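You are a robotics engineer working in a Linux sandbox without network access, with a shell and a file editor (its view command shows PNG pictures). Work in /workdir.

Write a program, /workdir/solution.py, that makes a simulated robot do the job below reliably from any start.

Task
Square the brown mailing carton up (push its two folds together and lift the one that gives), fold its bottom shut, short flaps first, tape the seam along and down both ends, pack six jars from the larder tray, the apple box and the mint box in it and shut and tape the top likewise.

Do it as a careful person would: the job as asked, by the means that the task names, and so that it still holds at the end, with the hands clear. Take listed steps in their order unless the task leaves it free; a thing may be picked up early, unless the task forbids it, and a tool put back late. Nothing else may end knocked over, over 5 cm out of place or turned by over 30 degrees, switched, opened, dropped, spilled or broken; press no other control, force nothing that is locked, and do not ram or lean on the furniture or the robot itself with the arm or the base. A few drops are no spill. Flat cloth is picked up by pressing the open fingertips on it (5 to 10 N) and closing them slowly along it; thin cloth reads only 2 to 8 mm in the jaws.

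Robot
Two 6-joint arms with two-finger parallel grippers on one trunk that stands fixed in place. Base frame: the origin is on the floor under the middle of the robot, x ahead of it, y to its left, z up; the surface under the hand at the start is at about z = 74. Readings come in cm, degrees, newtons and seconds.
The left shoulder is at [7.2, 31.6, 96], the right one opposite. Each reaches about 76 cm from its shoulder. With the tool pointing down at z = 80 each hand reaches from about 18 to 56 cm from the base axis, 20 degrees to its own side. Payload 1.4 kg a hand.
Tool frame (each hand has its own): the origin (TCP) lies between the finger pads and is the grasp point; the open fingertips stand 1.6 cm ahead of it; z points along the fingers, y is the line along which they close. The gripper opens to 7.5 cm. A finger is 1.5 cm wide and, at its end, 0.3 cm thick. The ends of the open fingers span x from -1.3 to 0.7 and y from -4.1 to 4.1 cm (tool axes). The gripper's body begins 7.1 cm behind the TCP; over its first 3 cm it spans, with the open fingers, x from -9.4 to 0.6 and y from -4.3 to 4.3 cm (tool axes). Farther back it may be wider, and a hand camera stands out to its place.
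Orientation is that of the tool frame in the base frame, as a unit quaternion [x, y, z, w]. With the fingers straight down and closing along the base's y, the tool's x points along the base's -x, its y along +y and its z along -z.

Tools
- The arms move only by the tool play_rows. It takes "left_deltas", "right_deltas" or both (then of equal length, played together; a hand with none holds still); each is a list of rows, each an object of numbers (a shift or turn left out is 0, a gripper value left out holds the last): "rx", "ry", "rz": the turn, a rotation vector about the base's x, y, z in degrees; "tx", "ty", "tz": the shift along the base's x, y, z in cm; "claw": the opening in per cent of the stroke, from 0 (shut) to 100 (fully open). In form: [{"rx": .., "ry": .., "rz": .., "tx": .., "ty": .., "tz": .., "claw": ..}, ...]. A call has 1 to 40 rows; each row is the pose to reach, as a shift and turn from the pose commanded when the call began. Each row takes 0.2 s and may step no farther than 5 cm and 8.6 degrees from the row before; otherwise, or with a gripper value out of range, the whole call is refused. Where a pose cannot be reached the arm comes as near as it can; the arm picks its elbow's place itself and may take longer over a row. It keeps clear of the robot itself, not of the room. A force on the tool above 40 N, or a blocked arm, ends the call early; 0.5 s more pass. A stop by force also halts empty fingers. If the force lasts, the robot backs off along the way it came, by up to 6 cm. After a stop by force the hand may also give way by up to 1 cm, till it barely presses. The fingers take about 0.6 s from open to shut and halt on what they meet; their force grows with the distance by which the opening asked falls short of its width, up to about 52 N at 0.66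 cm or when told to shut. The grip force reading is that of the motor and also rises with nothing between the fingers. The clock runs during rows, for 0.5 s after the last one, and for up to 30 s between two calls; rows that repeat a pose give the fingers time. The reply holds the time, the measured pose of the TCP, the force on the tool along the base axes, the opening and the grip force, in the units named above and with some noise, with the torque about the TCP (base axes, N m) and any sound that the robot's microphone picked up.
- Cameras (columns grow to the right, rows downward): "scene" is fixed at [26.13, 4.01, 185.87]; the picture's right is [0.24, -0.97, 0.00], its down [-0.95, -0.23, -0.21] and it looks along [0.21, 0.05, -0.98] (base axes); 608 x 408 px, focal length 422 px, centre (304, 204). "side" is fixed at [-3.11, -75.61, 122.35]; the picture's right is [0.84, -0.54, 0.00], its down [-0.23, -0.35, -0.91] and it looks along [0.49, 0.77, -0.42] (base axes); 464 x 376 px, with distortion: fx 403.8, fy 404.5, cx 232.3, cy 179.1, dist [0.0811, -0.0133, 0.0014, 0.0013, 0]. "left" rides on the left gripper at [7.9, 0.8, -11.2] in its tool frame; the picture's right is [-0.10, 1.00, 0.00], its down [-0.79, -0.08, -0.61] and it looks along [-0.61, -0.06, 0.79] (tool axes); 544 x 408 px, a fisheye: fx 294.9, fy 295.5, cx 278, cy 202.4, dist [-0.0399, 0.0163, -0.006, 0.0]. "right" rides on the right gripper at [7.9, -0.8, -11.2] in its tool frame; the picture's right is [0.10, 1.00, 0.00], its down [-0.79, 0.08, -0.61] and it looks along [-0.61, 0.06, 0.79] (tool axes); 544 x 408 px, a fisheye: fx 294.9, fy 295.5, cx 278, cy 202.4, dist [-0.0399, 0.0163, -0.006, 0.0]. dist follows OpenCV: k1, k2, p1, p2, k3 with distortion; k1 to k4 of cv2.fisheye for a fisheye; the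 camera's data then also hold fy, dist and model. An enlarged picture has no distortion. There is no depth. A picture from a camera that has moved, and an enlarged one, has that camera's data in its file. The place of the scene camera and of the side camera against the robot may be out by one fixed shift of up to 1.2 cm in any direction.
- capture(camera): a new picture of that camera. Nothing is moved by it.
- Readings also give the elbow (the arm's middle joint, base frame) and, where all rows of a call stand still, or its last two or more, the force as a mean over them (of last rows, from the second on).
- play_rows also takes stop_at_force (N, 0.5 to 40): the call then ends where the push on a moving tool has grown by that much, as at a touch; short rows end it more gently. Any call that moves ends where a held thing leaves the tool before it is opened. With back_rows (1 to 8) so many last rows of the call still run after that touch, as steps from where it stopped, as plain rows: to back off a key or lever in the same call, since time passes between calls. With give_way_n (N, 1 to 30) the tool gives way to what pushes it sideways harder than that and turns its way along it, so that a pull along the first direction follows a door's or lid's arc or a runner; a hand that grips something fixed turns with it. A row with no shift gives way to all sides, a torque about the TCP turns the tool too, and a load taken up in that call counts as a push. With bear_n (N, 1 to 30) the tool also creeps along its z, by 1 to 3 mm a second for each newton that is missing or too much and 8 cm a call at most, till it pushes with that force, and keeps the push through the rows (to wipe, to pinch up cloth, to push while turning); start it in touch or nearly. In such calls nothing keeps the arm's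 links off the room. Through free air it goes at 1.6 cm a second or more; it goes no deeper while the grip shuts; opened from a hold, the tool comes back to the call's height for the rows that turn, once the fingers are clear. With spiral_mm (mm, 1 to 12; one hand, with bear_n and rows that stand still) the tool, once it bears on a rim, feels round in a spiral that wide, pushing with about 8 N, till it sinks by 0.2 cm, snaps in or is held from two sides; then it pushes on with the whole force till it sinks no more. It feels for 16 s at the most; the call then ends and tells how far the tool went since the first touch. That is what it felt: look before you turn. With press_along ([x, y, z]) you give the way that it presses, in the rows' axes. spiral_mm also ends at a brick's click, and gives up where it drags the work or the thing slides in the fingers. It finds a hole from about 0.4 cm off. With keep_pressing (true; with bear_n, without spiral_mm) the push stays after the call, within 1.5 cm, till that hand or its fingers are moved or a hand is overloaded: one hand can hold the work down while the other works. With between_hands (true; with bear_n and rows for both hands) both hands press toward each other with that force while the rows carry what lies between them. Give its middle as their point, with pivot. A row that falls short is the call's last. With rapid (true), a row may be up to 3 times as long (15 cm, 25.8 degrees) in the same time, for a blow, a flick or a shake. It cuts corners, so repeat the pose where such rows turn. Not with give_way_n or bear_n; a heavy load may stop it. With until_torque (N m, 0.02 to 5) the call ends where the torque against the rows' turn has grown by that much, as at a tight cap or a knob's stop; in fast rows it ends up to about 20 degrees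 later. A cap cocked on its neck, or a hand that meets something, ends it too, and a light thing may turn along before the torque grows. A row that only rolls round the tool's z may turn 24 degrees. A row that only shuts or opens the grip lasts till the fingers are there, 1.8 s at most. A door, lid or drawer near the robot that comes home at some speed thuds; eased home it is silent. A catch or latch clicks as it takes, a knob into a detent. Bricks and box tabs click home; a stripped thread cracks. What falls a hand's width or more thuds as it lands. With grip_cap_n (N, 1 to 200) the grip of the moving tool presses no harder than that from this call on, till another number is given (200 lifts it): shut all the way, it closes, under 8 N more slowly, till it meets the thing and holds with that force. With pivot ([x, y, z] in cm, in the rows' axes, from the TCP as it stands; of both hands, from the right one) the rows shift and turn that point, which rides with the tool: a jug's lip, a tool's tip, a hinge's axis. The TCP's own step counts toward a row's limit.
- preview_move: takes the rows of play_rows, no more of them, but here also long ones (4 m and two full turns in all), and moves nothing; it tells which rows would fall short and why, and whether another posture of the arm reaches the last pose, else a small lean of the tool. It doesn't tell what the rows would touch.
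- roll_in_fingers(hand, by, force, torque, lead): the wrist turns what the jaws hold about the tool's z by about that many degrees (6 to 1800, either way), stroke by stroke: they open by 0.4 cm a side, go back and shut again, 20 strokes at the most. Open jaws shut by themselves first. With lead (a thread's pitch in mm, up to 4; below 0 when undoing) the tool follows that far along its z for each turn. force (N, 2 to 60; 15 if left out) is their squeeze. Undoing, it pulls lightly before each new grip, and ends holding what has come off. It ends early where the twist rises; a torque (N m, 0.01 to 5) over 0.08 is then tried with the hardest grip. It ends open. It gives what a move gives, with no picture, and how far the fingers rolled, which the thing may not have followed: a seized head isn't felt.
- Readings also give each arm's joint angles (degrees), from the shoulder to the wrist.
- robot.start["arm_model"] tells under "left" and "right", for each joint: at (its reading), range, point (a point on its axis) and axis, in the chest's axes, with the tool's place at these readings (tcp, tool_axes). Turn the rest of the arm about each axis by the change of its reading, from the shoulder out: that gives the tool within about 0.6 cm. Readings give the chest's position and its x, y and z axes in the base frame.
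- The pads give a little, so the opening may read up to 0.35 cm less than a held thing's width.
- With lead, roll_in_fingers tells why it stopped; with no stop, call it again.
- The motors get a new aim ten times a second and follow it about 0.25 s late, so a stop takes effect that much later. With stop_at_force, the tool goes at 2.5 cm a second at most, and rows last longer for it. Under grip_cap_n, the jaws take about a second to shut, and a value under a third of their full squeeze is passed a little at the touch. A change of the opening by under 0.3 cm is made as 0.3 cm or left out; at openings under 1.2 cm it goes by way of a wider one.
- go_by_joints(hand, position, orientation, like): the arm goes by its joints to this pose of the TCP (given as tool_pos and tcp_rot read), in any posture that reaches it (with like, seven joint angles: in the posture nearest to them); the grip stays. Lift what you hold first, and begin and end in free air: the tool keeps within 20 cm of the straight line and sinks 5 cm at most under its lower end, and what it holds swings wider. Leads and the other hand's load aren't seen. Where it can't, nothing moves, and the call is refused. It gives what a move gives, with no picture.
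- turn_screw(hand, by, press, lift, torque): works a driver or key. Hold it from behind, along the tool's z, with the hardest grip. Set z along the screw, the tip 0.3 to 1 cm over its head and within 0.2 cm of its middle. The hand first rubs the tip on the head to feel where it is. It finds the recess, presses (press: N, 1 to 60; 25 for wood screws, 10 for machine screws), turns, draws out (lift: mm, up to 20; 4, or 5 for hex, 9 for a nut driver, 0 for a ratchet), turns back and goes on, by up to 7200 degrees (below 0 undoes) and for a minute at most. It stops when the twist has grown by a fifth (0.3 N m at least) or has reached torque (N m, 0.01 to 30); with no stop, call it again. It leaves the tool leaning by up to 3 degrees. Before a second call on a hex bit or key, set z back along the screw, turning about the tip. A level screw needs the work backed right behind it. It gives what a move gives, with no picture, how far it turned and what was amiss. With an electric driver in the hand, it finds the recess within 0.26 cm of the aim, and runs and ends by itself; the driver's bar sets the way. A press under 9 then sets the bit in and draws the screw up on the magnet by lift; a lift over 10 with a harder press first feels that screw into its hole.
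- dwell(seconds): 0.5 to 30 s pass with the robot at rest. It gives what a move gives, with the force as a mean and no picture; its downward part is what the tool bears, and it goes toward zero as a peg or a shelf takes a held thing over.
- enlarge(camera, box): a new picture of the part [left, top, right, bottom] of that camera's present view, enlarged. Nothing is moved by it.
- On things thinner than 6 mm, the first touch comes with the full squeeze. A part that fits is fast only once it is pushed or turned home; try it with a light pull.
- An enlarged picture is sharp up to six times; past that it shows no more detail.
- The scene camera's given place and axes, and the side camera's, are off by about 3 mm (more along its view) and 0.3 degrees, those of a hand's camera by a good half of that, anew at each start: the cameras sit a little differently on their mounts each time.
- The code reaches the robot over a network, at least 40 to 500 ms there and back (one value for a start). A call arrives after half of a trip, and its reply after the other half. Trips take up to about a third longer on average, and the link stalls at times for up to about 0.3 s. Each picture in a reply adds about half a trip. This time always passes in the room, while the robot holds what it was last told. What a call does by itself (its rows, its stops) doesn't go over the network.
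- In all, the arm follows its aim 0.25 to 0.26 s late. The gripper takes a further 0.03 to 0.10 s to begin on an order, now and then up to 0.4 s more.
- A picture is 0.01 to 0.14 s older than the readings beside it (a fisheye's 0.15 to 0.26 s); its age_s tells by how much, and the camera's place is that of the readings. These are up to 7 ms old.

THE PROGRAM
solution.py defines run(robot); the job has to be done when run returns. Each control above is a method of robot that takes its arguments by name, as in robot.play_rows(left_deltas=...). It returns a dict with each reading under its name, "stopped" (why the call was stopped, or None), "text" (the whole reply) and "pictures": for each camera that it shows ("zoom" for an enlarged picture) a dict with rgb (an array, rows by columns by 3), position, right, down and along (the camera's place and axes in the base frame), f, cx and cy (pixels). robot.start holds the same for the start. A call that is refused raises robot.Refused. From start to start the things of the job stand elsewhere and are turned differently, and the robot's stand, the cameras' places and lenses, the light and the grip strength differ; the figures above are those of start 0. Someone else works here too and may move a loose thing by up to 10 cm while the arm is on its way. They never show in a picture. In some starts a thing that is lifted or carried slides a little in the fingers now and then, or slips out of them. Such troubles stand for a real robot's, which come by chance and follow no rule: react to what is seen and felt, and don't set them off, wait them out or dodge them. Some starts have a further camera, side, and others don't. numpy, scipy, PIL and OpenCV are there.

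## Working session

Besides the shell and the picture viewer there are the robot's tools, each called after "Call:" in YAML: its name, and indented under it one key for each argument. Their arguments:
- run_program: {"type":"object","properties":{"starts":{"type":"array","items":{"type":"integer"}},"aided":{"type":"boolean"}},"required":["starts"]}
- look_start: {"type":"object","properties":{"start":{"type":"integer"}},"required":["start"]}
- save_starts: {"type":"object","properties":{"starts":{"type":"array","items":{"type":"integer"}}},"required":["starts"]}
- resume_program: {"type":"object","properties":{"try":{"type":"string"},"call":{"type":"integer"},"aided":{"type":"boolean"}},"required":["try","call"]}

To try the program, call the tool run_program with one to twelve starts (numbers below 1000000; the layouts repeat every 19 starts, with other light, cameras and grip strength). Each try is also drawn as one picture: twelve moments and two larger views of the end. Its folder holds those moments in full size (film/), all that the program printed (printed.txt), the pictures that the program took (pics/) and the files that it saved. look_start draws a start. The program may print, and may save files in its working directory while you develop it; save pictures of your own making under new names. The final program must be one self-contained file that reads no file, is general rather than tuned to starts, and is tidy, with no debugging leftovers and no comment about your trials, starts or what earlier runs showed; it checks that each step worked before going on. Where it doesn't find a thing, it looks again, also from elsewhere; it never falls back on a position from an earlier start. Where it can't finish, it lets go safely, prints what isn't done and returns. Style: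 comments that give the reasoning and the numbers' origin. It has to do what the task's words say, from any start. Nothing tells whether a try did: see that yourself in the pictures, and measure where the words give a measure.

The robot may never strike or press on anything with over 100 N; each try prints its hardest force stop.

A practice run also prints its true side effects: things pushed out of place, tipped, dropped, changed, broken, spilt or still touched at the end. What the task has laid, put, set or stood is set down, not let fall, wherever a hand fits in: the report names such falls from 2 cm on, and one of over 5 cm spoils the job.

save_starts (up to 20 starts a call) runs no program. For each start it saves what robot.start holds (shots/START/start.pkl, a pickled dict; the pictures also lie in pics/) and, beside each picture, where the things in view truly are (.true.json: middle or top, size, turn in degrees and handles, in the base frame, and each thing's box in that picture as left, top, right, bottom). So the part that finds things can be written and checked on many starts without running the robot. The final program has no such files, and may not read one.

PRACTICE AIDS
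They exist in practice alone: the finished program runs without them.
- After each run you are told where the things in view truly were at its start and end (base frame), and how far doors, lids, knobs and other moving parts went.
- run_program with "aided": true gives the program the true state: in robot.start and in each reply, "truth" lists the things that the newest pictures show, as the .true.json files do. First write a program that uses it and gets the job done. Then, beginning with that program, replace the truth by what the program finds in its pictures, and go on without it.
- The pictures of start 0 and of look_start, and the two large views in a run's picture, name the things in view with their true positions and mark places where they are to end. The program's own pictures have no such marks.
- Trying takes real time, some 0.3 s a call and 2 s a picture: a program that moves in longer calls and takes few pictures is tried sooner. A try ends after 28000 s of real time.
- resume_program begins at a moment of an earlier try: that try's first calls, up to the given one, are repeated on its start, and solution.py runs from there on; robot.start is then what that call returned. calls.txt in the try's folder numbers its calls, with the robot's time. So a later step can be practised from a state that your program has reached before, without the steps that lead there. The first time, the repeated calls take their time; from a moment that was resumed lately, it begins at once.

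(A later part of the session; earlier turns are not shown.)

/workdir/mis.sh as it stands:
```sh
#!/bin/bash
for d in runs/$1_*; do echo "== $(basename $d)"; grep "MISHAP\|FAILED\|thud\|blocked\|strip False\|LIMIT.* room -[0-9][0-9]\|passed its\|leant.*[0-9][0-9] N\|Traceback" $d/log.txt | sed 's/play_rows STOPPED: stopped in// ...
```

```bash
cd /workdir
./mis.sh 084 | cut -c1-200; cat log.sh; cat src/g_strip.py
```

```text
== 084_start218
== 084_start219
== 084_start220
== 084_start221
== 084_start222
[156] 316s MISHAP a thing slipped out of the right hand
[184] 378s MISHAP cannot find the tape gun
FAILED 6 tape the bottom cannot find the tape gun
[270] 524s MISHAP cannot find the tape gun
[278] 534s MISHAP the tape gun is not back in its place
[306] 588s MISHAP cannot find the tape gun
== 084_start223
== 084_start224
 [343] row 1 (left hand): the force on the tool passed its limit at 40 N (the readings
[343] 725s MISHAP an arm ran into something
[455] 956s MISHAP a thing slipped out of the right hand
[534] 1096s MISHAP an arm cannot get to its work
 [641] | heard: thud
[653] 1344s MISHAP the second long flap does not shut
FAILED 17 tape the top the second long flap does not shut
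== 084_start225
[151] 322s MISHAP a thing slipped out of the right hand
 [200] LIMIT left room -19.8 at row 4/5 [45.8 26.25 94.5 ] [ -11. 52. 51. 108. 35. -115.]
 [201] LIMIT left room -18.3 at row 0/3 [45.8 26.25 93.83] [ -11. 52. 53. 106. 35. -115.]
 [202] LIMIT left room -15.0 at row 0/3 [45.8 26.25 92.5 ] [ -11. 52. 56. 101. 38. -115.]
[208] 431s MISHAP an arm cannot get to its work
[239] 511s strip False 1.0
Traceback (most recent call last):
FAILED crash TypeError("can't multiply sequence by non-int of type 'numpy.bool'")
== 084_start226
[408] 830s MISHAP the second long flap does not shut
 [437] LIMIT left room -24.0 at row 4/5 [48.96 17.59 87.18] [ 5. 75. 21. 111. 41. -97.]
 [438] LIMIT left room -22.5 at row 0/3 [48.96 17.59 86.51] [ 5. 75. 23. 109. 41. -97.]
 [439] LIMIT left room -18.6 at row 0/3 [48.96 17.59 85.18] [ 5. 74. 28. 102. 44. -98.]
[447] 901s MISHAP an arm cannot get to its work
 [453] row 1 (right hand): the force on the tool passed its limit at 40 N (the reading
[453] 920s MISHAP an arm ran into something
 [483] LIMIT left room -24.1 at row 4/5 [48.95 17.65 87.18] [ 5. 75. 21. 111. 41. -97.]
 [484] LIMIT left room -23.1 at row 0/3 [48.95 17.65 86.51] [ 5. 75. 22. 110. 41. -97.]
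 [485] LIMIT left room -19.0 at row 0/3 [48.95 17.65 85.18] [ 5. 74. 27. 102. 44. -98.]
 [488] row 1 (left hand): the arm was blocked (arm near the other arm); the commanded 
[488] 992s MISHAP an arm ran into something
== 084_start227
== 084_start228
== 084_start229
 [161] | heard: thud
[161] 314s MISHAP a thing slipped out of the right hand
[169] 326s MISHAP cannot make out the carton
FAILED 6 tape the bottom cannot make out the carton
[179] 326s MISHAP cannot make out the carton
[189] 398s MISHAP the tape gun is out of reach
[193] 406s MISHAP cannot make out the carton
#!/bin/bash
# log.sh run [from-regex] [n]
grep -v "^CHECK\|^corner\| fits " runs/$1/log.txt | sed 's/array(//g; s/play_rows STOPPED: stopped in//; s/np.float64//g; s/the force on the tool //; s/ F \[.*//; s/  */ /g; s/\[ /[/g; s/ \]/]/g; s/None/_/g' | cut -c1-${4:-160} | sed -n "/${2:-=====}/,\$p" | head -${3:-150}


# -------------------------------------------------------------------- taping

def gun_start(height):
    """Where the gun is brought to hang: beyond the far end, its roller a hand's width over the bench."""
    return -19, 7 - height, -15


class Strip:
    """One strip of tape: up the far end, along the seam and down the near end, where tilting the gun back cuts it.

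    The tape takes from 3 N on, and is heard coming off the roll. A push would make the roller jump at the corners,
    so it is lifted round them.
    """
    END = HALF_LONG + CARD / 2 + ROLLER_RADIUS
    DOWN = -4.5     # just short of the end walls' middle: a strip that crosses it snaps, and a new one starts

    def __init__(self, rig, carton):
        self.rig, self.frame, self.height = rig, carton.pose, carton.height
        self.stop, self.fix, self.harder = (*gun_start(self.height), 0, 0), np.zeros(3), 1.0
        rig.right.contact, rig.right.held, rig.heard = TAPE_GRIP.inv()(ROLLER), placed(TAPE_GRIP.inv(), Gun.balls), ""

    def miss(self):
        """From the roller to where it should be."""
        arm = self.rig.right
        return vec(self.stop[0], 0, self.stop[1] + self.height + 0.25) - self.frame.inv()(arm.at(arm.contact))

    def go(self, *stops, step=0.8):
        """Each stop: the roller's x and height over the lid, the gun's pitch, and the push along x and z. Tells what was heard."""
        rows, before = [], len(self.rig.heard)
        for goal in stops:
            change = np.abs(np.subtract(goal, self.stop))
            n = math.ceil(max(math.hypot(*change[:2]) / step, change[2] / 4, change[3:].max() / 2, 0.1))
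            for x, z, pitch, along, up in np.linspace(self.stop, goal, n + 1)[1:]:
                gun = self.frame @ gun_at(self.height, x, z, pitch).shifted(self.fix)
                rows.append((gun @ TAPE_GRIP, 0, self.harder * self.frame.R @ vec(along, 0, up)))
            self.stop = goal
        self.rig.play(dict(right=rows + rows[-1:]))
        Bench.note(self, "roller", self.stop[:2], self.miss())
        return self.rig.heard[before:]

    def settle(self, keep):
        """Friction leaves the roller, 18 cm from the fingers, up to a centimetre off: aim that much further."""
        for _ in range(3):
            if np.abs(self.miss()).max() < 0.45:
                break
            self.fix += 0.8 * self.miss()
            self.go(self.stop)
        self.fix *= keep

    def lay(self, *stops, first=False):
        """Rolls on under pressure; where no tape comes off, goes over it again harder. Tells whether the strip goes on."""
        back, before = self.stop, len(self.rig.heard)
        for _ in range(3):
            self.go(*stops)
            if first:
                self.rig.heard = self.rig.heard.rpartition("snap")[2]
            if "snap" in self.rig.heard or np.abs(self.miss()).max() > 2:
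                break
            if "rip" in self.rig.heard[before:]:
                return True
            self.harder += 0.2
            self.go(back)
        return False

    def begin(self):
        end = self.END
        self.go((-end - 1, self.DOWN, -10, 0, 0), step=1.5)
        self.settle(EY)
        if not self.lay((-end, self.DOWN, -10, 6.5, 0), (-end, -3.2, -7.5, 6.5, 0.7), first=True):
            return False
        # Pressed on the wall the roller reads 0.45 cm too deep; more than that, and the lid begins further on.
        self.frame = self.frame @ Pose(np.clip(-0.7 * (self.miss()[0] + 0.45), -0.4, 0.6) * EX)
        self.go((-end, -0.9, -3, 6.5, 0.7))
        self.go((-12.7, -0.7, -3, 0.5, 0), (-12.7, 1, -1, 0.5, 0), (-11.8, 1.7, 0, 0, 0), (-10.2, 1.7, 0, 0, 0))
        self.settle(EX + EY)
        self.go((-10.2, 1.2, 0, 0, -8))
        self.fix[0] = 0
        return np.abs(self.miss()).max() < 2 and self.lay((-3, 1.2, 5, 0.5, -8))

    def end(self):
        end = self.END
        if not (self.lay((4, 1.2, 12, 0.5, -8)) and self.lay((8, 1.2, 25, 0.5, -8), (10.1, 1.2, 36, 0.3, -7.5))):
            return False
        # On the lid the roller reads 0.35 cm low; any more or less is an error of height that holds for the corner too.
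        self.frame = self.frame.shifted(np.clip(0.35 - self.miss()[2], -0.7, 0.7) * EZ)
        self.go(*[(*stop, 0, 0) for stop in ROUND_CORNER])
        self.settle(EY + EZ)
        self.harder = 1.0
        self.go((end, -1.3, 50, -6, 0))
        self.fix[2] = 0
        if not self.lay((end, -3.4, 52, -6, -0.5)):
            return False
        # The blade meets the tape at a pitch of 35 to 45 degrees.
        sounds = (self.go((end, self.DOWN, pitch, -5.5, 0)) for pitch in (53, 44, 36, 28))
        return any(heard.rfind("snap") > heard.rfind("rip") for heard in sounds)

    def let_up(self):
        """Takes the roller off the carton, wherever the strip has ended."""
        x, z, pitch = self.stop[:3]
        if z < 0:
            self.go((math.copysign(13.2, x), z, pitch, 0, 0), (math.copysign(16, x), z, min(pitch, 30), 0, 0))
        else:
            self.go((x, z + 0.5, pitch, 0, 0), (x, z + 6, min(pitch, 30), 0, 0))

    def leave(self):
        self.go((self.stop[0], 6, self.stop[2], 0, 0), (-6, 8, 0, 0, 0), step=2)
```

```bash
cd /workdir && ./log.sh 084_start225 "===== 6" 50 220
```

```text
===== 6 tape the bottom call 145 t 309
[147] 315s search tape gun fisheye moved [-0.1 0.] up [0. 0. 1.] 
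 [151] row 4 (right hand): the held thing left the tool; the commanded pose is now the
[151] 322s MISHAP a thing slipped out of the right hand
[158] 335s C S at (50.1 5.3 122) moved [4.5 -13.6 0.] -8 s -9/-0.05 A [90, 90, 55, 55] sk -2 
[159] 335s C S at (45.0 13.8 121) moved [14.3 -15.2 0.] -9 s 37/0.20 A [90, 90, 55, 55] sk -2 
[160] 335s C S at (44.9 13.8 121) moved [14.3 -15.1 0.] -9 s 29/0.16 A [90, 90, 55, 55] sk -2 
[167] 361s askew 133 [30. -34.7 77.] [-0.03 -0.04 1.]
[167] 361s search tape gun F scene moved [2.1 1.6] up [0. 0. 1.] 
[172] 361s search apple box F scene moved [0. -0.] up [0. 0. 1.] 
[177] 361s search mint box F scene moved [-0. 0.] up [0. 0. 1.] 
[177] 361s right gun [30. -34.57 76.9] [0. 0. 1.] True
[179] 377s C S at (44.9 13.8 121) moved [-0.1 0. 0.] -0 s 26/0.19 A [90, 90, 55, 55] sk -2 
[181] 383s level second -0.57 0.62
[183] 386s search tape gun fisheye moved [0.1 0.] up [0. 0. 1.] 
[189] 400s C S at (44.9 13.8 121) moved [0. -0. 0.] -0 s 36/0.31 A [90, 90, 90, 90] sk -2 
[190] 400s hub [0.04 -0.04 -0.11] 0.47
[191] 404s roller (-13.55, -4.5) [-0.16 0.48 -0.32]
[192] 404s roller (-13.55, -4.5) [-0.05 -0.03 0.03]
 [193] | heard: rip
[193] 407s roller (-12.55, -3.2) [-0.57 -0.23 -0.34]
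 [194] | heard: rip
[194] 408s roller (-12.55, -0.9) [-0.73 0.15 -0.52]
[195] 411s roller (-10.2, 1.7) [-0.11 -0.04 -0.53]
[196] 412s roller (-10.2, 1.7) [0.02 -0.1 -0.09]
 [197] | heard: rip
[197] 414s roller (-10.2, 1.2) [-0.02 -0.49 0.05]
 [198] | heard: rip
[198] 417s roller (-3, 1.2) [0.54 -0.51 0.16]
 [200] LIMIT left room -19.8 at row 4/5 [45.8 26.25 94.5] [-11. 52. 51. 108. 35. -115.]
 [201] LIMIT left room -18.3 at row 0/3 [45.8 26.25 93.83] [-11. 52. 53. 106. 35. -115.]
 [202] LIMIT left room -15.0 at row 0/3 [45.8 26.25 92.5] [-11. 52. 56. 101. 38. -115.]
 [203] | heard: rip, rip
[203] 426s roller (4, 1.2) [0.38 -0.51 0.15]
 [204] play_rows STOPPED: out of reach, approached as far as the arm can: row 5 (row 5: the arm would meet the other
 [204] | right hand out of reach, approached as far as the arm can: row 5 (row 5: the arm would meet the other arm; short by 1.8 cm and 2.0 degrees)
 [204] | heard: rip
 [205] play_rows STOPPED: out of reach, approached as far as the arm can: row 1 (row 1: the arm would meet the other
 [205] | right hand out of reach, approached as far as the arm can: row 1 (row 1: the arm would meet the other arm; short by 4.4 cm and 6.0 degrees)
 [206] play_rows STOPPED: out of reach, approached as far as the arm can: row 1 (row 1: the arm would meet the other
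 [206] | right hand out of reach, approached as far as the arm can: row 1 (row 1: the arm would meet the other arm; short by 2.9 cm and 4.0 degrees)
 [207] play_rows STOPPED: out of reach, approached as far as the arm can: row 1 (row 1: the arm would meet the other
 [207] | right hand out of reach, approached as far as the arm can: row 1 (row 1: the arm would meet the other arm; short by 3.8 cm and 5.0 degrees)
 [208] play_rows STOPPED: out of reach, approached as far as the arm can: row 1 (row 1: the arm would meet the other
 [208] | right hand out of reach, approached as far as the arm can: row 1 (row 1: the arm would meet the other arm; short by 3.8 cm and 5.0 degrees)
[208] 431s MISHAP an arm cannot get to its work
 [210] | heard: snap
 [218] LIMIT left room 0.4 at row 0/3 [49.78 29.45 87.97] [-11. 53. 56. 88. 44. -116.]
[221] 466s C S at (44.9 13.9 121) moved [0.1 -0.1 0.] -0 s 28/0.16 A [90, 90, 55, 55] sk -2 
[221] 466s right gun [33.82 1.85 76.9] [0. 0. 1.] True
```

```bash
cd /workdir && ./log.sh 084_start225 "right gun .33.82" 40 200; echo; ./log.sh 084_start229 "===== 6" 50 200;  echo; ./log.sh 084_start222 "===== 6" 50 200
```

```text
[221] 466s right gun [33.82 1.85 76.9] [0. 0. 1.] True
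[223] 472s C S at (44.9 13.9 121) moved [-0. 0. 0.] 0 s 23/0.17 A [90, 90, 55, 55] sk -2 
[225] 477s level second -0.54 0.45
[227] 483s search tape gun fisheye moved [-0. -0.5] up [0. 0. 1.] 
[233] 499s C S at (45.0 13.8 121) moved [-0.1 0. 0.] 0 s 20/0.17 A [90, 90, 90, 90] sk -2 
[234] 499s hub [-0.15 0. 0.11] 0.47
[235] 503s roller (-13.55, -4.5) [0.08 -0.28 0.03]
 [236] | heard: rip
[236] 505s roller (-12.55, -3.2) [-0.64 -0.06 -0.58]
 [237] | heard: rip
[237] 506s roller (-12.55, -0.9) [-4.97 -0.37 -2.17]
[238] 509s roller (-10.2, 1.7) [0.16 -0.13 -0.39]
 [239] | heard: snap
[239] 511s roller (-10.2, 1.2) [1.94 -5.09 5.21]
[239] 511s strip False 1.0
[240] 514s roller (-10.2, 7.2) [0.31 -0.17 -0.06]
[244] 522s roller (-6, 8) [0.2 -0.1 -0.4]
Traceback (most recent call last):
 File "solution.py", line 3017, in resume
 if robot.start['time']<1: return stages(robot,0,last)
 ~~~~~~^^^^^^^^^^^^^^
 File "solution.py", line 2991, in stages
 try: job.persist(steps[k][1])
 ~~~~~~~~~~~^^^^^^^^^^^^^
 File "solution.py", line 2717, in persist
 step()
 ~~~~^^
 File "solution.py", line 2567, in tape
 self.see_carton([self.carton.released()])
 ~~~~~~~~~~~~~~~^^^^^^^^^^^^^^^^^^^^^^^^^^
 File "solution.py", line 2218, in see_carton
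 found = look([before, *others], 24, 12, 25) or look([before, *others], 40, 24, 90, 0.09)
 ~~~~^^^^^^^^^^^^^^^^^^^^^^^^^^^^^^^
 File "solution.py", line 2210, in look
 self.note("fit", view, fit)
 ~~~~~~~~~^^^^^^^^^^^^^^^^^^
 File "solution.py", line 2962, in _note2
 _note(self,'C %s%s at (%.1f %.1f %.0f) moved %s %.0f s %.0f/%.2f A %s sk %.0f'%('L' if c.lying else 'SU'[c.height==ON_BOTTOM],'T'*c.taped,*c.middle[:2],heading(c.pose.R[:,0]),d.round(1),wrap(heading(
 ~~~^~~~~~~~
TypeError: can't multiply sequence by non-int of type 'numpy.bool'

===== 6 tape the bottom call 151 t 291
[153] 298s search tape gun fisheye moved [0.1 0.4] up [0. 0. 1.] 
[159] 310s C S at (42.5 -7.9 134) moved [-0.1 0.7 0.] 0 s 28/0.20 A [90, 90, 90, 90] sk 0 
[160] 310s hub [0. 0. -0.11] 0.46
 [161] row 7 (right hand): the held thing left the tool; the commanded pose is now the
 [161] | heard: thud
[161] 314s MISHAP a thing slipped out of the right hand
[168] 326s C S at (42.8 2.1 159) moved [6.9 -7.1 0.] 25 s -5/-0.03 A [90, 90, 55, 55] sk 0 
[169] 326s C S at (42.8 2.0 158) moved [6.9 -7.1 0.] 24 s 4/0.03 A [90, 90, 90, 90] sk 0 
[169] 326s MISHAP cannot make out the carton
[170] 326s C S at (42.8 2.1 158) moved [7. -7.1 0.] 24 s -6/-0.04 A [90, 90, 55, 55] sk 0 
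[171] 326s C S at (42.8 2.0 158) moved [6.9 -7.1 0.] 24 s -4/-0.02 A [90, 90, 55, 55] sk 0 
[171] 326s MISHAP cannot make out the carton
[172] 326s C S at (42.8 2.1 159) moved [6.9 -7.1 0.] 25 s -6/-0.03 A [90, 90, 55, 55] sk 0 
[173] 326s C S at (42.8 2.0 158) moved [6.9 -7.1 0.] 24 s -4/-0.02 A [90, 90, 55, 55] sk 0 
[173] 326s MISHAP cannot make out the carton
[174] 326s C S at (42.8 2.1 158) moved [7. -7.1 0.] 25 s -6/-0.03 A [90, 90, 55, 55] sk 0 
[175] 326s C S at (42.8 2.0 158) moved [7. -7.1 0.] 24 s -4/-0.02 A [90, 90, 55, 55] sk 0 
[175] 326s MISHAP cannot make out the carton
FAILED 6 tape the bottom cannot make out the carton
[177] T : 
[178] 326s C S at (42.8 2.1 159) moved [6.9 -7.1 0.] 25 s -4/-0.03 A [90, 90, 55, 55] sk 0 
[179] 326s C S at (42.8 2.0 158) moved [6.9 -7.1 0.] 24 s -4/-0.02 A [90, 90, 55, 55] sk 0 
[179] 326s MISHAP cannot make out the carton
[179] 326s shift tape gun 4 True 1.35 ('right', [59.6, -37.5, 76.9]), [0., 0., 1.]))
[189] 398s askew 71 [72.7 -34.3 79.3] [0.35 -0.94 0.]
[189] 398s search tape gun F scene moved [20.5 -14.2] up [0.4 -0.9 0.] 
[189] 398s shift tape gun 0 False -inf _
[189] 398s MISHAP the tape gun is out of reach
[192] 406s C S at (42.8 2.1 158) moved [7. -7.1 0.] 25 s -6/-0.03 A [90, 90, 55, 55] sk 0 
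[193] 406s C S at (42.8 2.0 158) moved [6.9 -7.1 0.] 24 s -4/-0.02 A [90, 90, 55, 55] sk 0 
[193] 406s MISHAP cannot make out the carton

===== 6 tape the bottom call 146 t 292
[148] 298s search tape gun fisheye moved [-0. -0.5] up [0. 0. 1.] 
[154] 312s C S at (42.2 -7.3 134) moved [-0.2 0.7 0.] -0 s 28/0.31 A [90, 90, 90, 90] sk 0 
[155] 312s hub [0. -0.04 0.19] 0.47
 [156] row 7 (right hand): the held thing left the tool; the commanded pose is now the
[156] 316s MISHAP a thing slipped out of the right hand
[163] 328s C S at (36.4 3.9 138) moved [12.1 -3.5 0.] 4 s 5/0.04 A [90, 90, 90, 90] sk 0 
[164] 328s C S at (41.7 9.6 138) moved [12.5 -11.3 0.] 4 s 40/0.26 A [90, 90, 55, 55] sk 0 
[165] 328s C S at (41.7 9.6 138) moved [12.5 -11.3 0.] 4 s 30/0.19 A [90, 90, 55, 55] sk 0 
[172] 353s askew 61 [75.6 -62.9 79.7] [-0.47 -0.86 -0.2]
[172] 353s search tape gun F scene NONE 
[175] 363s search tape gun F fisheye NONE 
[177] 366s askew 3 [63.3 -51.1 80.1] [0.33 -0.57 -0.75]
[177] 366s search tape gun F fisheye NONE 
[179] 370s search tape gun F fisheye NONE 
[182] 375s search tape gun F fisheye NONE 
[184] 378s askew 61 [60.2 78.2 79.5] [0.14 0.63 -0.77]
[184] 378s search tape gun F fisheye NONE 
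[184] 378s MISHAP cannot find the tape gun
[186] 384s C S at (41.7 9.6 138) moved [-0. -0. 0.] 0 s 30/0.19 A [90, 90, 55, 55] sk 0 
[193] 390s askew 60 [74.3 -57.7 79.5] [-0.24 -0.67 -0.71]
[193] 390s search tape gun F scene NONE 
[196] 399s search tape gun F fisheye NONE 
[198] 402s askew 3 [63.6 -51.4 80.2] [0.34 -0.6 -0.73]
[198] 402s search tape gun F fisheye NONE 
[200] 407s search tape gun F fisheye NONE 
[203] 412s search tape gun F fisheye NONE 
[205] 414s askew 62 [61.3 78.4 79.4] [0.11 0.66 -0.74]
[205] 414s search tape gun F fisheye NONE 
[205] 414s MISHAP cannot find the tape gun
[207] 421s C S at (41.7 9.6 138) moved [0. 0. 0.] -0 s 30/0.19 A [90, 90, 55, 55] sk 0 
[214] 427s askew 59 [74.3 -57.6 79.5] [-0.25 -0.67 -0.7]
[214] 427s search tape gun F scene NONE 
[217] 436s search tape gun F fisheye NONE 
[219] 438s askew 3 [63.2 -51.3 80.3] [0.34 -0.58 -0.73]
[219] 438s search tape gun F fisheye NONE 
[221] 443s search tape gun F fisheye NONE 
[224] 448s search tape gun F fisheye NONE 
[226] 450s askew 60 [60.8 78.3 79.2] [0.09 0.59 -0.8]
[226] 450s search tape gun F fisheye NONE 
[226] 450s MISHAP cannot find the tape gun
[228] 457s C S at (41.7 9.6 138) moved [-0. 0. 0.] 0 s 30/0.19 A [90, 90, 55, 55] sk 0 
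[235] 463s askew 38 [69.4 -59.4 79.7] [-0.32 -0.71 -0.63]
[235] 463s search tape gun F scene NONE 
[238] 472s search tape gun F fisheye NONE 
[240] 475s askew 3 [63.1 -51.2 80.3] [0.35 -0.6 -0.72]
[240] 475s search tape gun F fisheye NONE 
[242] 480s search tape gun F fisheye NONE 
[245] 485s search tape gun F fisheye NONE 
[247] 487s askew 62 [61. 77.9 80.] [0.14 0.78 -0.61]
```

```bash
cd /workdir && cat src/h_bench.py
```

```text
# ------------------------------------------------------------ handling things

PARK = {s: Pose((14, 56 * hand_sign(s), 98), down(60 * hand_sign(s))) for s in SIDES}
READY = {s: Pose((27, 42 * hand_sign(s), 100), down(20 * hand_sign(s), 15)) for s in SIDES}
BOXES = {"apple box": "red", "mint box": "green"}


class Bench:
    """What stands on the bench, and the handling of single things."""

    def __init__(self, robot):
        self.rig = Rig(robot)
        self.things = self.rig.obstacles
        self.in_hand = {}

    @property
    def carton(self):
        return self.things["carton"]

    def loose(self, kind=Thing):
        return [t for t in self.things.values() if isinstance(t, kind)]

    # ---- looking

    def map(self):
        bench = map_bench(self.rig)
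        middle = bench.seen & (np.abs(bench.points[..., 1]) < 45) & (np.abs(bench.points[..., 0] - 55) < 20)
        bench.wood = self.rig.wood["scene"] = wood_tint(bench.rgb[middle])
        return bench

    def survey(self):
        rig = self.rig
        rig.move(**PARK, step=4.5, turn=8.2)
        bench = self.map()
        inside = np.abs(find_flat_carton(bench).inv()(bench.points))
        calibrate(rig, bench, bench.seen & ((inside[..., 0] > FLAT_WIDE / 2 + 3) | (inside[..., 1] > FLAT_LONG / 2 + 3)))
        self.corner = vec(*find_bench_edges(bench))
        # The instruction card stands at the back of the bench, 52 cm or more behind its edge.
        self.things["card"] = Block(Pose((self.corner[0] + 57, 0, TABLE)), (10, 200, 70))
        rig.move(**PARK, step=4.5, turn=8.2)
        self.take_stock(self.map())

    def support(self, points):
        """How far these points are inside the bench's front edge and right end."""
        return np.min(np.atleast_2d(points)[:, :2] - self.corner)

    def on_bench(self, point, depth=50):
        """At first the things of the job stand within 50 cm of the bench's edge and 112 cm of its right end."""
        return self.support(point) > 0 and np.all(point[:2] < self.corner + (depth, depth + 62))

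    def take_stock(self, bench):
        """Finds the things of the job on a map of the bench."""
        def find(things, floor=TABLE, others=()):
            fits = things[0].rests[0].sightings(bench, vec(*self.corner + (25, 56), TABLE), 56, floor, others)
            poses = [pose for _, pose in fits if self.on_bench(pose.p)]
            if len(poses) < len(things):
                raise Failed("cannot find the " + things[-1].name)
            for thing, pose in zip(things, poses):
                self.things[thing.name], thing.pose = thing, pose
            return things

        self.things["carton"] = tube(find_flat_carton(bench), FLAT)
        gun = find([Gun("tape gun")])
        places_ = [jar.centre for jar in find([Jar("jar %d" % k) for k in range(1, 7)], TABLE + TRAY_FLOOR, gun)]
        low, high = np.min(places_, 0)[:2], np.max(places_, 0)[:2]
        self.things["tray"] = Block(Pose((*(low + high) / 2, TABLE + 0.7)), (*high - low + 10, 1.4))
        for name, colour in BOXES.items():
            find([Box(name, colour)], TABLE, gun)

    def over_carton(self, point):
        return not self.carton.lying and np.all(np.abs(self.carton.pose.inv()(point)[:2]) < (HALF_LONG, HALF_WIDE))

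    def in_carton(self, point):
        return self.over_carton(point) and self.carton.height == ON_BOTTOM and self.carton.angles[FIRST] < 30

    def in_tray(self, point):
        """How far a point is inside the tray's rim."""
        tray = self.things["tray"]
        return np.min((tray.half - np.abs(tray.pose.inv()(point)))[:2])

    def floor_under(self, point):
        if self.over_carton(point):
            return TABLE + (FLOOR if self.in_carton(point) else self.carton.height + 0.25)
        return TABLE + TRAY_FLOOR * (self.in_tray(point) > 0)

    def search(self, thing, view, near, half, fallen=False):
        """Where a view shows a thing within half cm of a place, not counting the others: None if it doesn't."""
        others = [t for t in self.loose() if t is not thing]
        hidden = [t for t in others if fallen or not isinstance(t, type(thing))]
        floor, fits = TABLE if fallen else self.floor_under(near), []
        for rest in thing.rests if fallen else [thing.rest]:
            for score, pose in rest.sightings(view, near, half, floor, hidden, [thing.pose] * (not fallen)):
                centre = pose(thing.middle)
                if self.on_bench(centre, 56) and all(np.linalg.norm(centre - t.centre) > 3 for t in others):
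                    # Of the poses that look the same, the one nearest to the last; and on the surface that is there.
                    turn = rotvec(thing.pose.R @ pose.R.T)[2] * (rest is thing.rest)
                    pose = pose.turned(EZ, rest.period * round(turn / rest.period) if rest.period else turn, centre)
                    sight = centre - view.pose.p
                    fits.append((score, pose.shifted(sight / sight[2] * (self.floor_under(centre) - floor))))
        self.note("fits", thing.name, [(round(float(s), 2), p(thing.middle).round(1).tolist()) for s, p in fits[:6]])
        return max(fits, key=lambda f: f[0] if fallen else -change(f[1], thing.pose), default=(0, None))[1]

    def clear_view(self, poses):
        for side, arm in self.rig.arms.items():
            if not arm.push.any():
                self.rig.travel(side, poses[side])

    def wide_views(self, near):
        """Views of the bench with the place that each is searched round: from above, then from a hand held high."""
        self.clear_view(PARK)
        yield self.map(), vec(*self.corner + (25, 56), TABLE), 62
        for point in [near] + [vec(self.corner[0] + 28, y, TABLE) for y in (-55, -20, 20, 50)]:
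            side = SIDES[int(point[1] < 0)]
            toward = heading(point - vec(6, 30 * hand_sign(side), 0))
            self.make_way(side)
            self.rig.travel(side, eased(side, Pose((*(point - 8 * level(toward))[:2], 101), down(toward))), 100)
            yield self.rig.look(side), point, 28

    def refind(self, thing, side=None):
        """Looks where a thing is now, and tells how far it has moved: from the hand over it, else from above with the
        hands out of the way, and at last all over the bench, in whatever way it may lie."""
        rig, found = self.rig, None
        if side and not thing.fallen:
            found = self.search(thing, rig.look(side), thing.centre, 7)
        if found is None and not thing.fallen:
            self.clear_view(READY)
            found = self.search(thing, rig.close_up(thing.centre, 26), thing.centre, 20)
        if found is None:
            thing.fallen = True
            found = next(filter(None, (self.search(thing, *view, True) for view in self.wide_views(thing.centre))), None)
        if found is None:
            raise Failed("cannot find the " + thing.name)
        moved, thing.pose, thing.fallen = change(thing.pose, found), found, False
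        return moved

    # ---- room

    def margins(self, work, ignore=()):
        """One by one: the support, the room to the joint limits (4 degrees count as 1 cm), and the distance to other things."""
        if len(work.feet):
            yield self.support(work.feet)
        for side, pose, _ in work.holds:
            yield self.rig.arms[side].room(pose) / 4
            yield own_room(side, pose)
        others = [thing for name, thing in self.things.items() if name not in ignore]
        for balls in itertools.chain(work.shapes, (arm_and_hand(*hold) for hold in work.holds)):
            yield min(thing.distance(balls) for thing in others)

    def opening(self, thing, grip, pose):
        """The claw for going round a thing; there is little room in the carton."""
        return claw_for(thing.jaws(grip) + (1.2 if self.in_carton(pose(thing.middle)) else 3))

    def reach(self, side, thing, grip, pose=None):
        """The margins for taking a thing by a grip, or for setting it down so at another place."""
        pose = pose or thing.pose
        hold, claw = pose @ grip, self.opening(thing, grip, pose)
        hand = placed(hold, hand_shape(round(STROKE * claw / 100, 1)))
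        yield 5 * (np.min(hand[:, 2] - hand[:, 3]) - TABLE)       # half a centimetre over the bench is ample
        yield from self.margins(Work([(side, hold.shifted(rise * EZ), claw) for rise in (0, HOVER)], [], []), (thing.name, "tray", "bench"))

    def handiest(self, side, thing, grips, pose=None):
        """The first of these grips that is handy, or else the best one; and its margin."""
        return best(grips, lambda g: self.reach(side, thing, g, pose), 1.0)

    def free_places(self, thing, rests, count=40):
        """Poses in which a thing would have room on the bench or on the tray, the nearest first."""
        others = [t for name, t in self.things.items() if name not in (thing.name, "tray", "bench")]
        radius = np.linalg.norm(thing.balls[:, :3] - thing.middle, axis=1).max()
        near = Pose((min(thing.centre[0], 42), thing.centre[1], TABLE))
        points = (p.p for p in places(np.arange(20, 61, 3), np.arange(-60, 61, 3), [0], near))
        points = (p for p in points if self.support(p) > 5 and abs(self.in_tray(p)) > 3.2 and not self.over_carton(p)
                  and min(t.distance(np.array([[*p + 3 * EZ, min(radius, 6)]])) for t in others) > 1.5)
        for point in itertools.islice(points, count):
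            for rest, yaw in itertools.product(rests, range(0, 360, 30)):
                pose = place(*point[:2], yaw, self.floor_under(point)) @ rest.pose
                if min(t.distance(thing.shape(pose)) for t in others) > 1.5:
                    yield pose

    # ---- taking and putting

    def take(self, side, thing, grips):
        """Lifts a thing by the first grip that is handy, and tells which that was; None if there is none."""
        rig, arm, rest, misses = self.rig, self.rig.arms[side], thing.rest, 0
        for _ in range(6):
            grip, margin = self.handiest(side, thing, grips)
            if margin < 0.4 or thing.rest is not rest:
                return None
            claw, above = self.opening(thing, grip, thing.pose), backed_off(thing.pose @ grip, HOVER)
            rig.travel(side, above, claw)
            # A gun on edge is placed better by the scene camera than by the hand's slanting view.
            if not isinstance(rest, Askew) and self.refind(thing, side) > 1.2:
                continue
            hold = thing.pose @ grip
            rig.travel(side, above, claw)
            rig.move(**{side: backed_off(hold, 3.5)}, step=2)
            if not rig.move(**{side: hold}, step=1, hold=1, stop_at_force=18):
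                rig.move(**{side: hold}, claw=0, hold=2, grip_cap_n=thing.squeeze)
                if abs(arm.gap - thing.jaws(grip)) < 0.6:
                    thing.home = thing.home or thing.pose
                    self.in_hand[side] = self.things.pop(thing.name), grip
                    arm.carry(thing.shape(grip.inv()), grip.inv()(thing.middle), thing.weight, arm.gap)
                    rig.move(**{side: hold.shifted(HOVER * EZ)}, step=2)
                    return grip
            rig.move(**{side: arm.aim}, claw=claw, hold=1, grip_cap_n=200)
            rig.move(**{side: backed_off(hold, HOVER)}, step=2)
            thing.fallen, misses = True, misses + 1
            if misses == 2:
                break
            self.refind(thing)
        raise Failed("cannot get hold of the " + thing.name)

    def lower(self, side, hold):
        """Sinks a held thing to just over its place; tells whether it got there, or nearly so if it hangs lower than it did."""
        touched = self.rig.move(**{side: hold.shifted(0.8 * EZ)}, step=1.5, stop_at_force=14)
        return not touched or self.rig.arms[side].at.p[2] - hold.p[2] < self.in_hand[side][0].slack

    def let_go(self, side, pose, opening=2.0):
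        """Stands the held thing down from just over its place, opens the fingers and lifts them off it."""
        rig, arm = self.rig, self.rig.arms[side]
        thing, grip = self.in_hand.pop(side)
        hold = pose @ grip
        arm.carry()
        self.things[thing.name], thing.pose = thing, pose
        # Heights are known to 0.35 cm; the arm yields by that much at about 6 N.
        hold = Pose((*hold.p[:2], max(hold.p[2] - 0.3, arm.aim.p[2] - (0.2 if arm.adrift else 1.1))), hold.R)
        rig.move(**{side: hold}, step=0.5, hold=1)
        rig.move(**{side: arm.aim}, claw=claw_for(thing.jaws(grip) + opening), hold=2, grip_cap_n=200)
        rig.move(**{side: backed_off(hold, 3)}, step=2)

    def put(self, side, pose, anyhow=False):
        """Sets the held thing down at a pose; anyhow, on whatever it meets there."""
        thing, grip = self.in_hand[side]
        hold, self.rig.arms[side].held = pose @ grip, thing.shape(grip.inv())
        self.rig.travel(side, hold.shifted(HOVER * EZ))
        if not self.lower(side, hold) and not anyhow:
            raise Failed("something is in the way of the " + thing.name)
        self.let_go(side, pose)
        self.rig.move(**{side: backed_off(self.rig.arms[side].aim, HOVER - 3)})

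    def usable(self, thing, pose, holds=None):
        """Those of the holds (side, grip), or of all that there are, by which a thing can be handled at this pose."""
        holds = itertools.product(SIDES, thing.grips()) if holds is None else holds
        return (hold for hold in holds if all(m > 0.5 for m in self.reach(hold[0], thing, hold[1], pose)))

    def make_way(self, side):
        """Takes the other hand aside, unless it holds something down."""
        other = SIDES[side == "left"]
        if not self.rig.arms[other].push.any():
            self.rig.travel(other, READY[other])

    def shift(self, thing, goals):
        """Moves a thing to one of these poses and tells so; or else to a place where it can be gripped anew to get there."""
        def best_move(poses):
            return best(((pose, hold) for pose in poses for hold in now), lambda m: itertools.chain(
                self.reach(m[1][0], thing, m[1][1], m[0]), self.reach(m[1][0], thing, m[1][1])), 1.2)

        now = list(self.usable(thing, thing.pose))
        move, margin = best_move(goals)
        direct = margin > 0.5
        if now and not direct:
            last = list({h: 0 for goal in goals[::1 + len(goals) // 12] for h in self.usable(thing, goal)})
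            move, margin = best_move(p for p in self.free_places(thing, thing.rests[:2]) if any(self.usable(thing, p, last)))
        self.note("shift", thing.name, len(now), direct, margin, move and (move[1][0], move[0](thing.middle).round(1), move[0].R[2].round(1)))
        if margin <= 0.5:
            raise Failed("the %s is out of reach" % thing.name)
        pose, (side, grip) = move
        self.make_way(side)
        if self.take(side, thing, [grip]) is None:
            return False
        self.put(side, pose)
        return direct

    def bring(self, thing, goal):
        if change(thing.pose, goal) > 2 and not any(self.shift(thing, [goal]) for _ in range(4)):
            raise Failed("the %s cannot be brought to its place" % thing.name)

    def fetch(self, side, thing, grips):
        """Lifts a thing by one of these grips; if it lies on its side or too far off, it is first set down anew."""
        for _ in range(4):
            grip = thing.rest is thing.rests[0] and self.take(side, thing, grips)
            if grip:
                return grip
            goals = (p for p in self.free_places(thing, thing.rests[:1]) if self.handiest(side, thing, grips, p)[1] > 0.9)
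            self.shift(thing, list(itertools.islice(goals, 200)))
        raise Failed("the %s is out of reach" % thing.name)

    # ---- righting a fallen tape gun

    def drag(self, gun):
        """Rubber fingertips on the roll hold better than the gun does on the bench: draws it to where it can be gripped."""
        def room(shift):
            poses = [gun.pose.shifted(t * shift) for t in (0.4, 0.7, 1)]
            yield from self.margins(Work([], [gun.shape(p) for p in poses], poses[-1](np.array([HUB, gun.middle]))), (gun.name, "bench"))
            # Failing that, it is drawn toward the middle of the arms' reach.
            yield 2 if any(self.usable(gun, gun.pose.shifted(0.8 * shift), holds)) else 1 - abs((gun.centre + shift)[0] - 40) / 40

        def margins(hold):
            side, first = hold
            yield from self.margins(Work([(side, first.shifted(d), 0) for d in (0 * EZ, shift, 4 * EZ)], [], []), (gun.name,))
            yield 2 * gun.distance(arm_and_hand(side, first.shifted(2 * EZ), 0))

        rig, holds = self.rig, list(itertools.product(SIDES, gun.grips()))
        shift, spare = best((d * level(h) for d in (6, 10, 14, 18) for h in range(0, 360, 15)), room)
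        top = gun.pose(HUB) + (GUN_Z * abs(gun.pose.R[2, 2]) + ROLL_RADIUS * np.linalg.norm(gun.pose.R[2, :2])) * EZ
        (side, first), margin = best(((side, tip_at(top, down(toward + roll, lean, toward))) for lean in range(0, 61, 10)
                                      for side in SIDES for toward in range(-90, 91, 30) for roll in (0, 45, -45, 90, -90)), margins)
        self.note("drag", side, top, shift, first.R[:, 2], margin)
        if margin < 0.5 or spare < -1:
            raise Failed("the tape gun is out of reach")
        self.make_way(side)
        rig.travel(side, first.shifted(4 * EZ), 0)
        rig.move(**{side: first.shifted(2 * EZ)}, step=1)
        first = first.shifted((rig.feel({side: first.shifted(0.8 * EZ)}, most=2.3).get(side, -2) + 0.8) * EZ)
        rig.move(**{side: first}, push=-7 * EZ, rows=2)
        rig.move(**{side: first.shifted(shift)}, push=6 * unit(shift) - 7 * EZ, step=1)
        rig.move(**{side: first.shifted(shift + 5 * EZ)}, push=0)
        gun.pose = gun.pose.shifted(shift)

    def right_gun(self, gun):
        """Brings the gun to lie on its plate within reach. Set down at up to 50 degrees from that, it goes over by itself;
        from its hub it gets there by way of its roll."""
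        def roomy(pose):
            return any(all(m > 2 for m in self.reach(side, gun, grip, pose)) for side in SIDES for grip in (HANDLE_GRIPS[0], TAPE_GRIP))

        for _ in range(7):
            handy = any(self.usable(gun, gun.pose))
            self.note("right gun", gun.pose(HUB), gun.pose.R[2], handy)
            if handy and gun.rest is gun.rests[0]:
                return
            if handy:
                flat = list(filter(roomy, self.free_places(gun, gun.rests[:1], 60)))
                angles = (0, 22, 36, 50, 90) if gun.pose.R[2, 2] < -0.4 else (0, 22, 36, 50)
                self.shift(gun, [tilted(pose, angle) for angle in angles for pose in flat])
            else:
                self.drag(gun)
            gun.fallen = True
            self.refind(gun)
        raise Failed("the tape gun cannot be laid on its plate")

    def withdraw(self, side):
        """Frees a hand and takes it clear. What it still holds is set down; what it has lost is noted as fallen."""
        rig, arm = self.rig, self.rig.arms[side]
        arm.contact = TIP
        if side in self.in_hand and arm.jaws and not arm.lost_load():
            thing, grip = self.in_hand[side]
            thing.pose = arm.at @ grip.inv()
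            rig.move(**{side: arm.aim.shifted(2 * EZ)}, push=0, step=1)
            pose, margin = best(self.free_places(thing, thing.rests), lambda p: self.reach(side, thing, grip, p), 1.2)
            self.put(side, pose if margin > 0.4 else thing.home, anyhow=True)
        elif side in self.in_hand:
            thing, grip = self.in_hand.pop(side)
            self.things[thing.name], thing.fallen = thing, True
            thing.pose = place(*(arm.at @ grip.inv()).p[:2], 0) @ thing.rests[0].pose
        pinching = arm.gap > 0.15 and arm.claw < 1
        arm.carry()
        if pinching or arm.adrift or arm.push.any():
            rig.move(**{side: arm.aim}, claw=claw_for(arm.gap + 1.2) if pinching else None, push=0, rows=3, grip_cap_n=200)
            rig.move(**{side: eased(side, arm.aim.shifted(2.5 * EZ), room=2)}, step=1)
        rig.travel(side, READY[side])
```

```bash
cd /workdir && ./log.sh 084_start224 "===== 17" 70 170 | grep -v "askew\|search"; echo; ./log.sh 084_start226 "===== 16" 60 170 | grep -v "askew\|search"; ./log.sh 084_start224 ".343. row" 8 200
```

```text
===== 17 tape the top call 448 t 940
 [455] row 17 (right hand): the held thing left the tool; the commanded pose is now th
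[455] 956s MISHAP a thing slipped out of the right hand
[462] 969s C U at (41.9 11.1 116) moved [5.7 -10.5 0.] -26 s 27/0.21 A [90, 90, 55, 55] sk 0 
[463] 969s C U at (41.9 11.1 116) moved [5.7 -10.5 0.] -26 s 26/0.21 A [90, 90, 55, 55] sk 0 
[472] 977s right gun [59.66 -17. 76.9] [0. 0. 1.] False
[472] 977s drag right [59.66 -17. 79.8] [-14. 0. 0.] [0.17 -0. -0.98] 3.69
[491] 1007s right gun [44.03 -17.02 76.9] [0. 0. 1.] True
[493] 1016s C U at (41.9 11.1 115) moved [-0. -0. 0.] -0 s 20/0.19 A [90, 90, 55, 55] sk 0 
[495] 1022s level second -0.54 0.08
[503] 1039s C U at (42.1 11.1 115) moved [-0.1 -0.2 0.] 0 s 28/0.34 A [90, 90, 90, 90] sk 0 
[504] 1039s hub [0.49 -0.08 -0.11] 0.45
[518] 1068s C U at (42.1 11.1 115) moved [-0. -0. 0.] -0 s 27/0.33 A [90, 90, 90, 90] sk 0 
[519] 1068s hub [0.37 0. 0.03] 0.45
[520] 1071s roller (-13.55, -4.5) [0.22 0.13 -0.13]
 [521] | heard: rip
[521] 1074s roller (-12.55, -3.2) [-0.25 0.29 -0.38]
 [522] | heard: rip
[522] 1075s roller (-12.55, -0.9) [-0.39 0.46 -0.61]
[523] 1078s roller (-10.2, 1.7) [0.2 0.28 -0.02]
 [524] | heard: rip
[524] 1080s roller (-10.2, 1.2) [0.42 0.38 -0.09]
 [525] | heard: rip
[525] 1082s roller (-3, 1.2) [0.58 0.35 -0.17]
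 [527] LIMIT left room -6.7 at row 4/5 [44.17 23.38 87.1] [-5. 53. 65. 95. 37. -117.]
 [528] LIMIT left room -5.6 at row 0/3 [44.17 23.38 86.43] [-5. 54. 66. 94. 37. -117.]
 [529] LIMIT left room -1.6 at row 0/3 [44.17 23.38 85.1] [-5. 55. 67. 88. 40. -118.]
 [530] | heard: rip, rip
[530] 1091s roller (4, 1.2) [0.46 0.15 -0.07]
 [531] play_rows STOPPED: out of reach, approached as far as the arm can: row 6 (row 6: the arm would meet the other
 [531] | right hand out of reach, approached as far as the arm can: row 6 (row 6: the arm would meet the other arm; short by 2.1 cm and 3.0 degrees)
 [531] | the left forearm leant on something, up to 6 N
 [531] | heard: rip
 [532] play_rows STOPPED: out of reach, approached as far as the arm can: row 1 (row 1: the arm would meet the other
 [532] | right hand out of reach, approached as far as the arm can: row 1 (row 1: the arm would meet the other arm; short by 2.8 cm and 5.0 degrees)
 [532] | the left forearm leant on something, up to 7 N
 [533] play_rows STOPPED: out of reach, approached as far as the arm can: row 1 (row 1: the arm would meet the other
 [533] | right hand out of reach, approached as far as the arm can: row 1 (row 1: the arm would meet the other arm; short by 3.8 cm and 6.0 degrees)
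 [533] | the left forearm leant on something, up to 7 N
 [534] play_rows STOPPED: out of reach, approached as far as the arm can: row 1 (row 1: the arm would meet the other
 [534] | right hand out of reach, approached as far as the arm can: row 1 (row 1: the arm would meet the other arm; short by 3.8 cm and 6.0 degrees)
 [534] | the left forearm leant on something, up to 7 N
[534] 1096s MISHAP an arm cannot get to its work
 [535] play_rows STOPPED: out of reach, approached as far as the arm can: row 1 (row 1: the arm would meet the other
 [535] | right hand out of reach, approached as far as the arm can: row 1 (row 1: the arm would meet the other arm; short by 2.6 cm and 3.0 degrees)
 [535] | the left forearm leant on something, up to 7 N
 [536] play_rows STOPPED: out of reach, approached as far as the arm can: row 1 (row 1: the arm would meet the other
 [536] | right hand out of reach, approached as far as the arm can: row 1 (row 1: the arm would meet the other arm; short by 3.6 cm and 3.0 degrees)
 [536] | the left forearm leant on something, up to 7 N
 [537] play_rows STOPPED: out of reach, approached as far as the arm can: row 1 (row 1: the arm would meet the other
 [537] | right hand out of reach, approached as far as the arm can: row 1 (row 1: the arm would meet the other arm; short by 2.8 cm and 1.0 degrees)
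 [537] | the left forearm leant on something, up to 7 N
 [538] play_rows STOPPED: out of reach, approached as far as the arm can: row 1 (row 1: the arm would meet the other
 [538] | right hand out of reach, approached as far as the arm can: row 1 (row 1: the arm would meet the other arm; short by 4.0 cm and 1.0 degrees)
 [538] | the left forearm leant on something, up to 7 N
 [539] play_rows STOPPED: out of reach, approached as far as the arm can: row 1 (row 1: the arm would meet the other
 [539] | right hand out of reach, approached as far as the arm can: row 1 (row 1: the arm would meet the other arm; short by 3.6 cm and 3.0 degrees)
 [539] | the left forearm leant on something, up to 7 N
 [540] | the left forearm leant on something, up to 8 N
 [540] | heard: snap
 [547] LIMIT left room 0.1 at row 0/3 [45.6 26.13 81.39] [-6. 56. 67. 83. 46. -118.]
 [548] LIMIT left room 0.1 at row 2/3 [45.6 26.13 83.89] [-6. 54. 65. 87. 46. -118.]
[550] 1129s C U at (42.0 11.1 116) moved [0. 0. 0.] 0 s 22/0.21 A [90, 90, 90, 90] sk 0 

===== 16 fold the top shut call 364 t 733
[366] 735s C U at (39.9 -2.7 130) moved [-0. -0. 0.] -0 s 19/0.13 A [0, 0, 0, 0] sk 0 
[369] 745s C U at (39.8 -2.6 130) moved [0.1 0. 0.] 0 s 11/0.08 A [0, 0, 0, 0] sk 0 
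[371] 750s short 1 0.13
[374] 757s C U at (39.9 -2.6 131) moved [-0. -0.1 0.] 1 s 24/0.19 A [0, 56, 0, 0] sk 0 
[376] 766s C U at (39.9 -2.5 130) moved [0.1 0. 0.] -0 s 19/0.20 A [0, 56, 0, 0] sk 0 
[378] 770s short 0 -0.03
[381] 777s C U at (40.2 -3.1 130) moved [-0.6 0.1 0.] 0 s 22/0.17 A [56, 56, 0, 0] sk 0 
[383] 780s C U at (40.2 -3.1 131) moved [-0. -0.1 0.] 0 s 24/0.18 A [56, 56, 0, 0] sk 0 
[387] 790s C U at (40.2 -3.1 130) moved [0. 0.1 0.] -0 s 14/0.15 A [95, 95, 0, 0] sk 0 
[391] 797s C U at (40.1 -3.1 130) moved [0. 0.1 0.] -0 s 19/0.20 A [95, 95, 52, 0] sk 0 
[394] 806s C U at (40.2 -3.2 130) moved [-0.1 -0. 0.] 0 s 18/0.16 A [90, 90, 90, 0] sk 0 
[397] 810s level first 0.22 0.14
[401] 815s C U at (40.2 -3.1 130) moved [0. -0.1 0.] -0 s 9/0.13 A [90, 90, 90, 0] sk 0 
[405] 823s C U at (40.3 -3.2 130) moved [-0.1 -0. 0.] -0 s 16/0.25 A [90, 90, 90, 48] sk 0 
[408] 830s level second 0.02 2.93
[408] 830s MISHAP the second long flap does not shut
[413] 840s C U at (44.3 6.4 102) moved [4.9 -9.2 0.] -27 s 35/0.24 A [90, 90, 55, 44] sk 0 
[414] 840s C U at (44.3 6.4 102) moved [4.9 -9.2 0.] -27 s 36/0.24 A [90, 90, 55, 44] sk 0 
[414] 840s right gun [34.78 -39.64 76.9] [0. 0. 1.] True
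[416] 848s C U at (44.2 6.3 103) moved [-0.1 0.1 0.] 1 s 27/0.28 A [90, 90, 55, 44] sk 0 
[418] 853s level second -0.18 0.34
===== 17 tape the top call 419 t 855
[427] 870s C U at (44.2 6.2 102) moved [-0.1 0.1 0.] -1 s 25/0.30 A [90, 90, 90, 90] sk 0 
[428] 870s hub [0.23 0.11 0.04] 0.47
[429] 873s roller (-13.55, -4.5) [-0.13 0.5 -0.47]
[430] 874s roller (-13.55, -4.5) [-0.07 0.16 -0.14]
 [431] | heard: rip
[431] 876s roller (-12.55, -3.2) [-0.71 0.53 -1.18]
 [432] | heard: rip
[432] 878s roller (-12.55, -0.9) [-4.54 0.87 -3.09]
[433] 881s roller (-10.2, 1.7) [-0.16 -0.17 -0.18]
[434] 883s roller (-10.2, 1.2) [-0.04 -0.16 -0.19]
 [435] | heard: rip
[435] 885s roller (-3, 1.2) [0.5 -0.09 -0.17]
 [437] LIMIT left room -24.0 at row 4/5 [48.96 17.59 87.18] [5. 75. 21. 111. 41. -97.]
 [438] LIMIT left room -22.5 at row 0/3 [48.96 17.59 86.51] [5. 75. 23. 109. 41. -97.]
 [439] LIMIT left room -18.6 at row 0/3 [48.96 17.59 85.18] [5. 74. 28. 102. 44. -98.]
 [440] | heard: rip, rip
[440] 894s roller (4, 1.2) [0.07 -0.16 -0.12]
 [441] play_rows STOPPED: out of reach, approached as far as the arm can: row 3 (row 3: the arm would meet the other
 [441] | right hand out of reach, approached as far as the arm can: row 3 (row 3: the arm would meet the other arm; short by 0.7 cm and 1.0 degrees)
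 [441] | heard: rip
 [442] play_rows STOPPED: out of reach, approached as far as the arm can: row 1 (row 1: joint 4 at its end (1 is at 
 [442] | left hand out of reach, approached as far as the arm can: row 1 (row 1: joint 4 at its end (1 is at the shoulder); short by 0.8 cm and 3.0 degrees)
 [442] | right hand out of reach, approached as far as the arm can: row 1 (row 1: the arm would meet the other arm; short by 3.1 cm and 5.0 degrees)
 [443] play_rows STOPPED: out of reach, approached as far as the arm can: row 1 (row 1: the arm would meet the other
 [443] | left hand out of reach, approached as far as the arm can: row 1 (row 1: the arm would meet the other arm; short by 1.0 cm and 3.0 degrees)
 [443] | right hand out of reach, approached as far as the arm can: row 1 (row 1: the arm would meet the other arm; short by 4.8 cm and 7.0 degrees)
 [444] play_rows STOPPED: out of reach, approached as far as the arm can: row 1 (row 1: the arm would meet the other
 [444] | right hand out of reach, approached as far as the arm can: row 1 (row 1: the arm would meet the other arm; short by 3.3 cm and 5.0 degrees)
 [445] play_rows STOPPED: out of reach, approached as far as the arm can: row 1 (row 1: the arm would meet the other
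 [445] | right hand out of reach, approached as far as the arm can: row 1 (row 1: the arm would meet the other arm; short by 4.2 cm and 6.0 degrees)
 [446] play_rows STOPPED: out of reach, approached as far as the arm can: row 1 (row 1: the arm would meet the other
 [446] | right hand out of reach, approached as far as the arm can: row 1 (row 1: the arm would meet the other arm; short by 3.4 cm and 5.0 degrees)
 [447] play_rows STOPPED: out of reach, approached as far as the arm can: row 1 (row 1: the arm would meet the other
 [447] | right hand out of reach, approached as far as the arm can: row 1 (row 1: the arm would meet the other arm; short by 3.2 cm and 5.0 degrees)
[447] 901s MISHAP an arm cannot get to its work
 [449] play_rows STOPPED: out of reach, approached as far as the arm can: row 40 (row 40: the arm would meet the oth
 [343] row 1 (left hand): passed its limit at 40 N (the readings
[343] 725s MISHAP an arm ran into something
[350] 734s C U at (39.4 -0.1 139) moved [-0. 0. 0.] -0 s 26/0.16 A [0, 0, 0, 0] sk 0 
[350] 734s right gun [33.67 -37.6 76.9] [0. 0. 1.] True
[352] 738s search jar 4 fisheye moved [-0.3 -0.2] up [0. 0. 1.] 
[357] 745s C U at (39.4 -0.1 139) moved [-0. -0. 0.] 0 s 28/0.16 A [0, 0, 0, 0] sk 0 
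 [359] LIMIT left room -0.1 at row 5/7 [40.02 -6.05 88.97] [41. 62. 31. 88. 87. 87.]
 [365] LIMIT left room -0.1 at row 2/8 [40.02 -6.05 88.97] [41. 62. 31. 88. 88. 87.]
```

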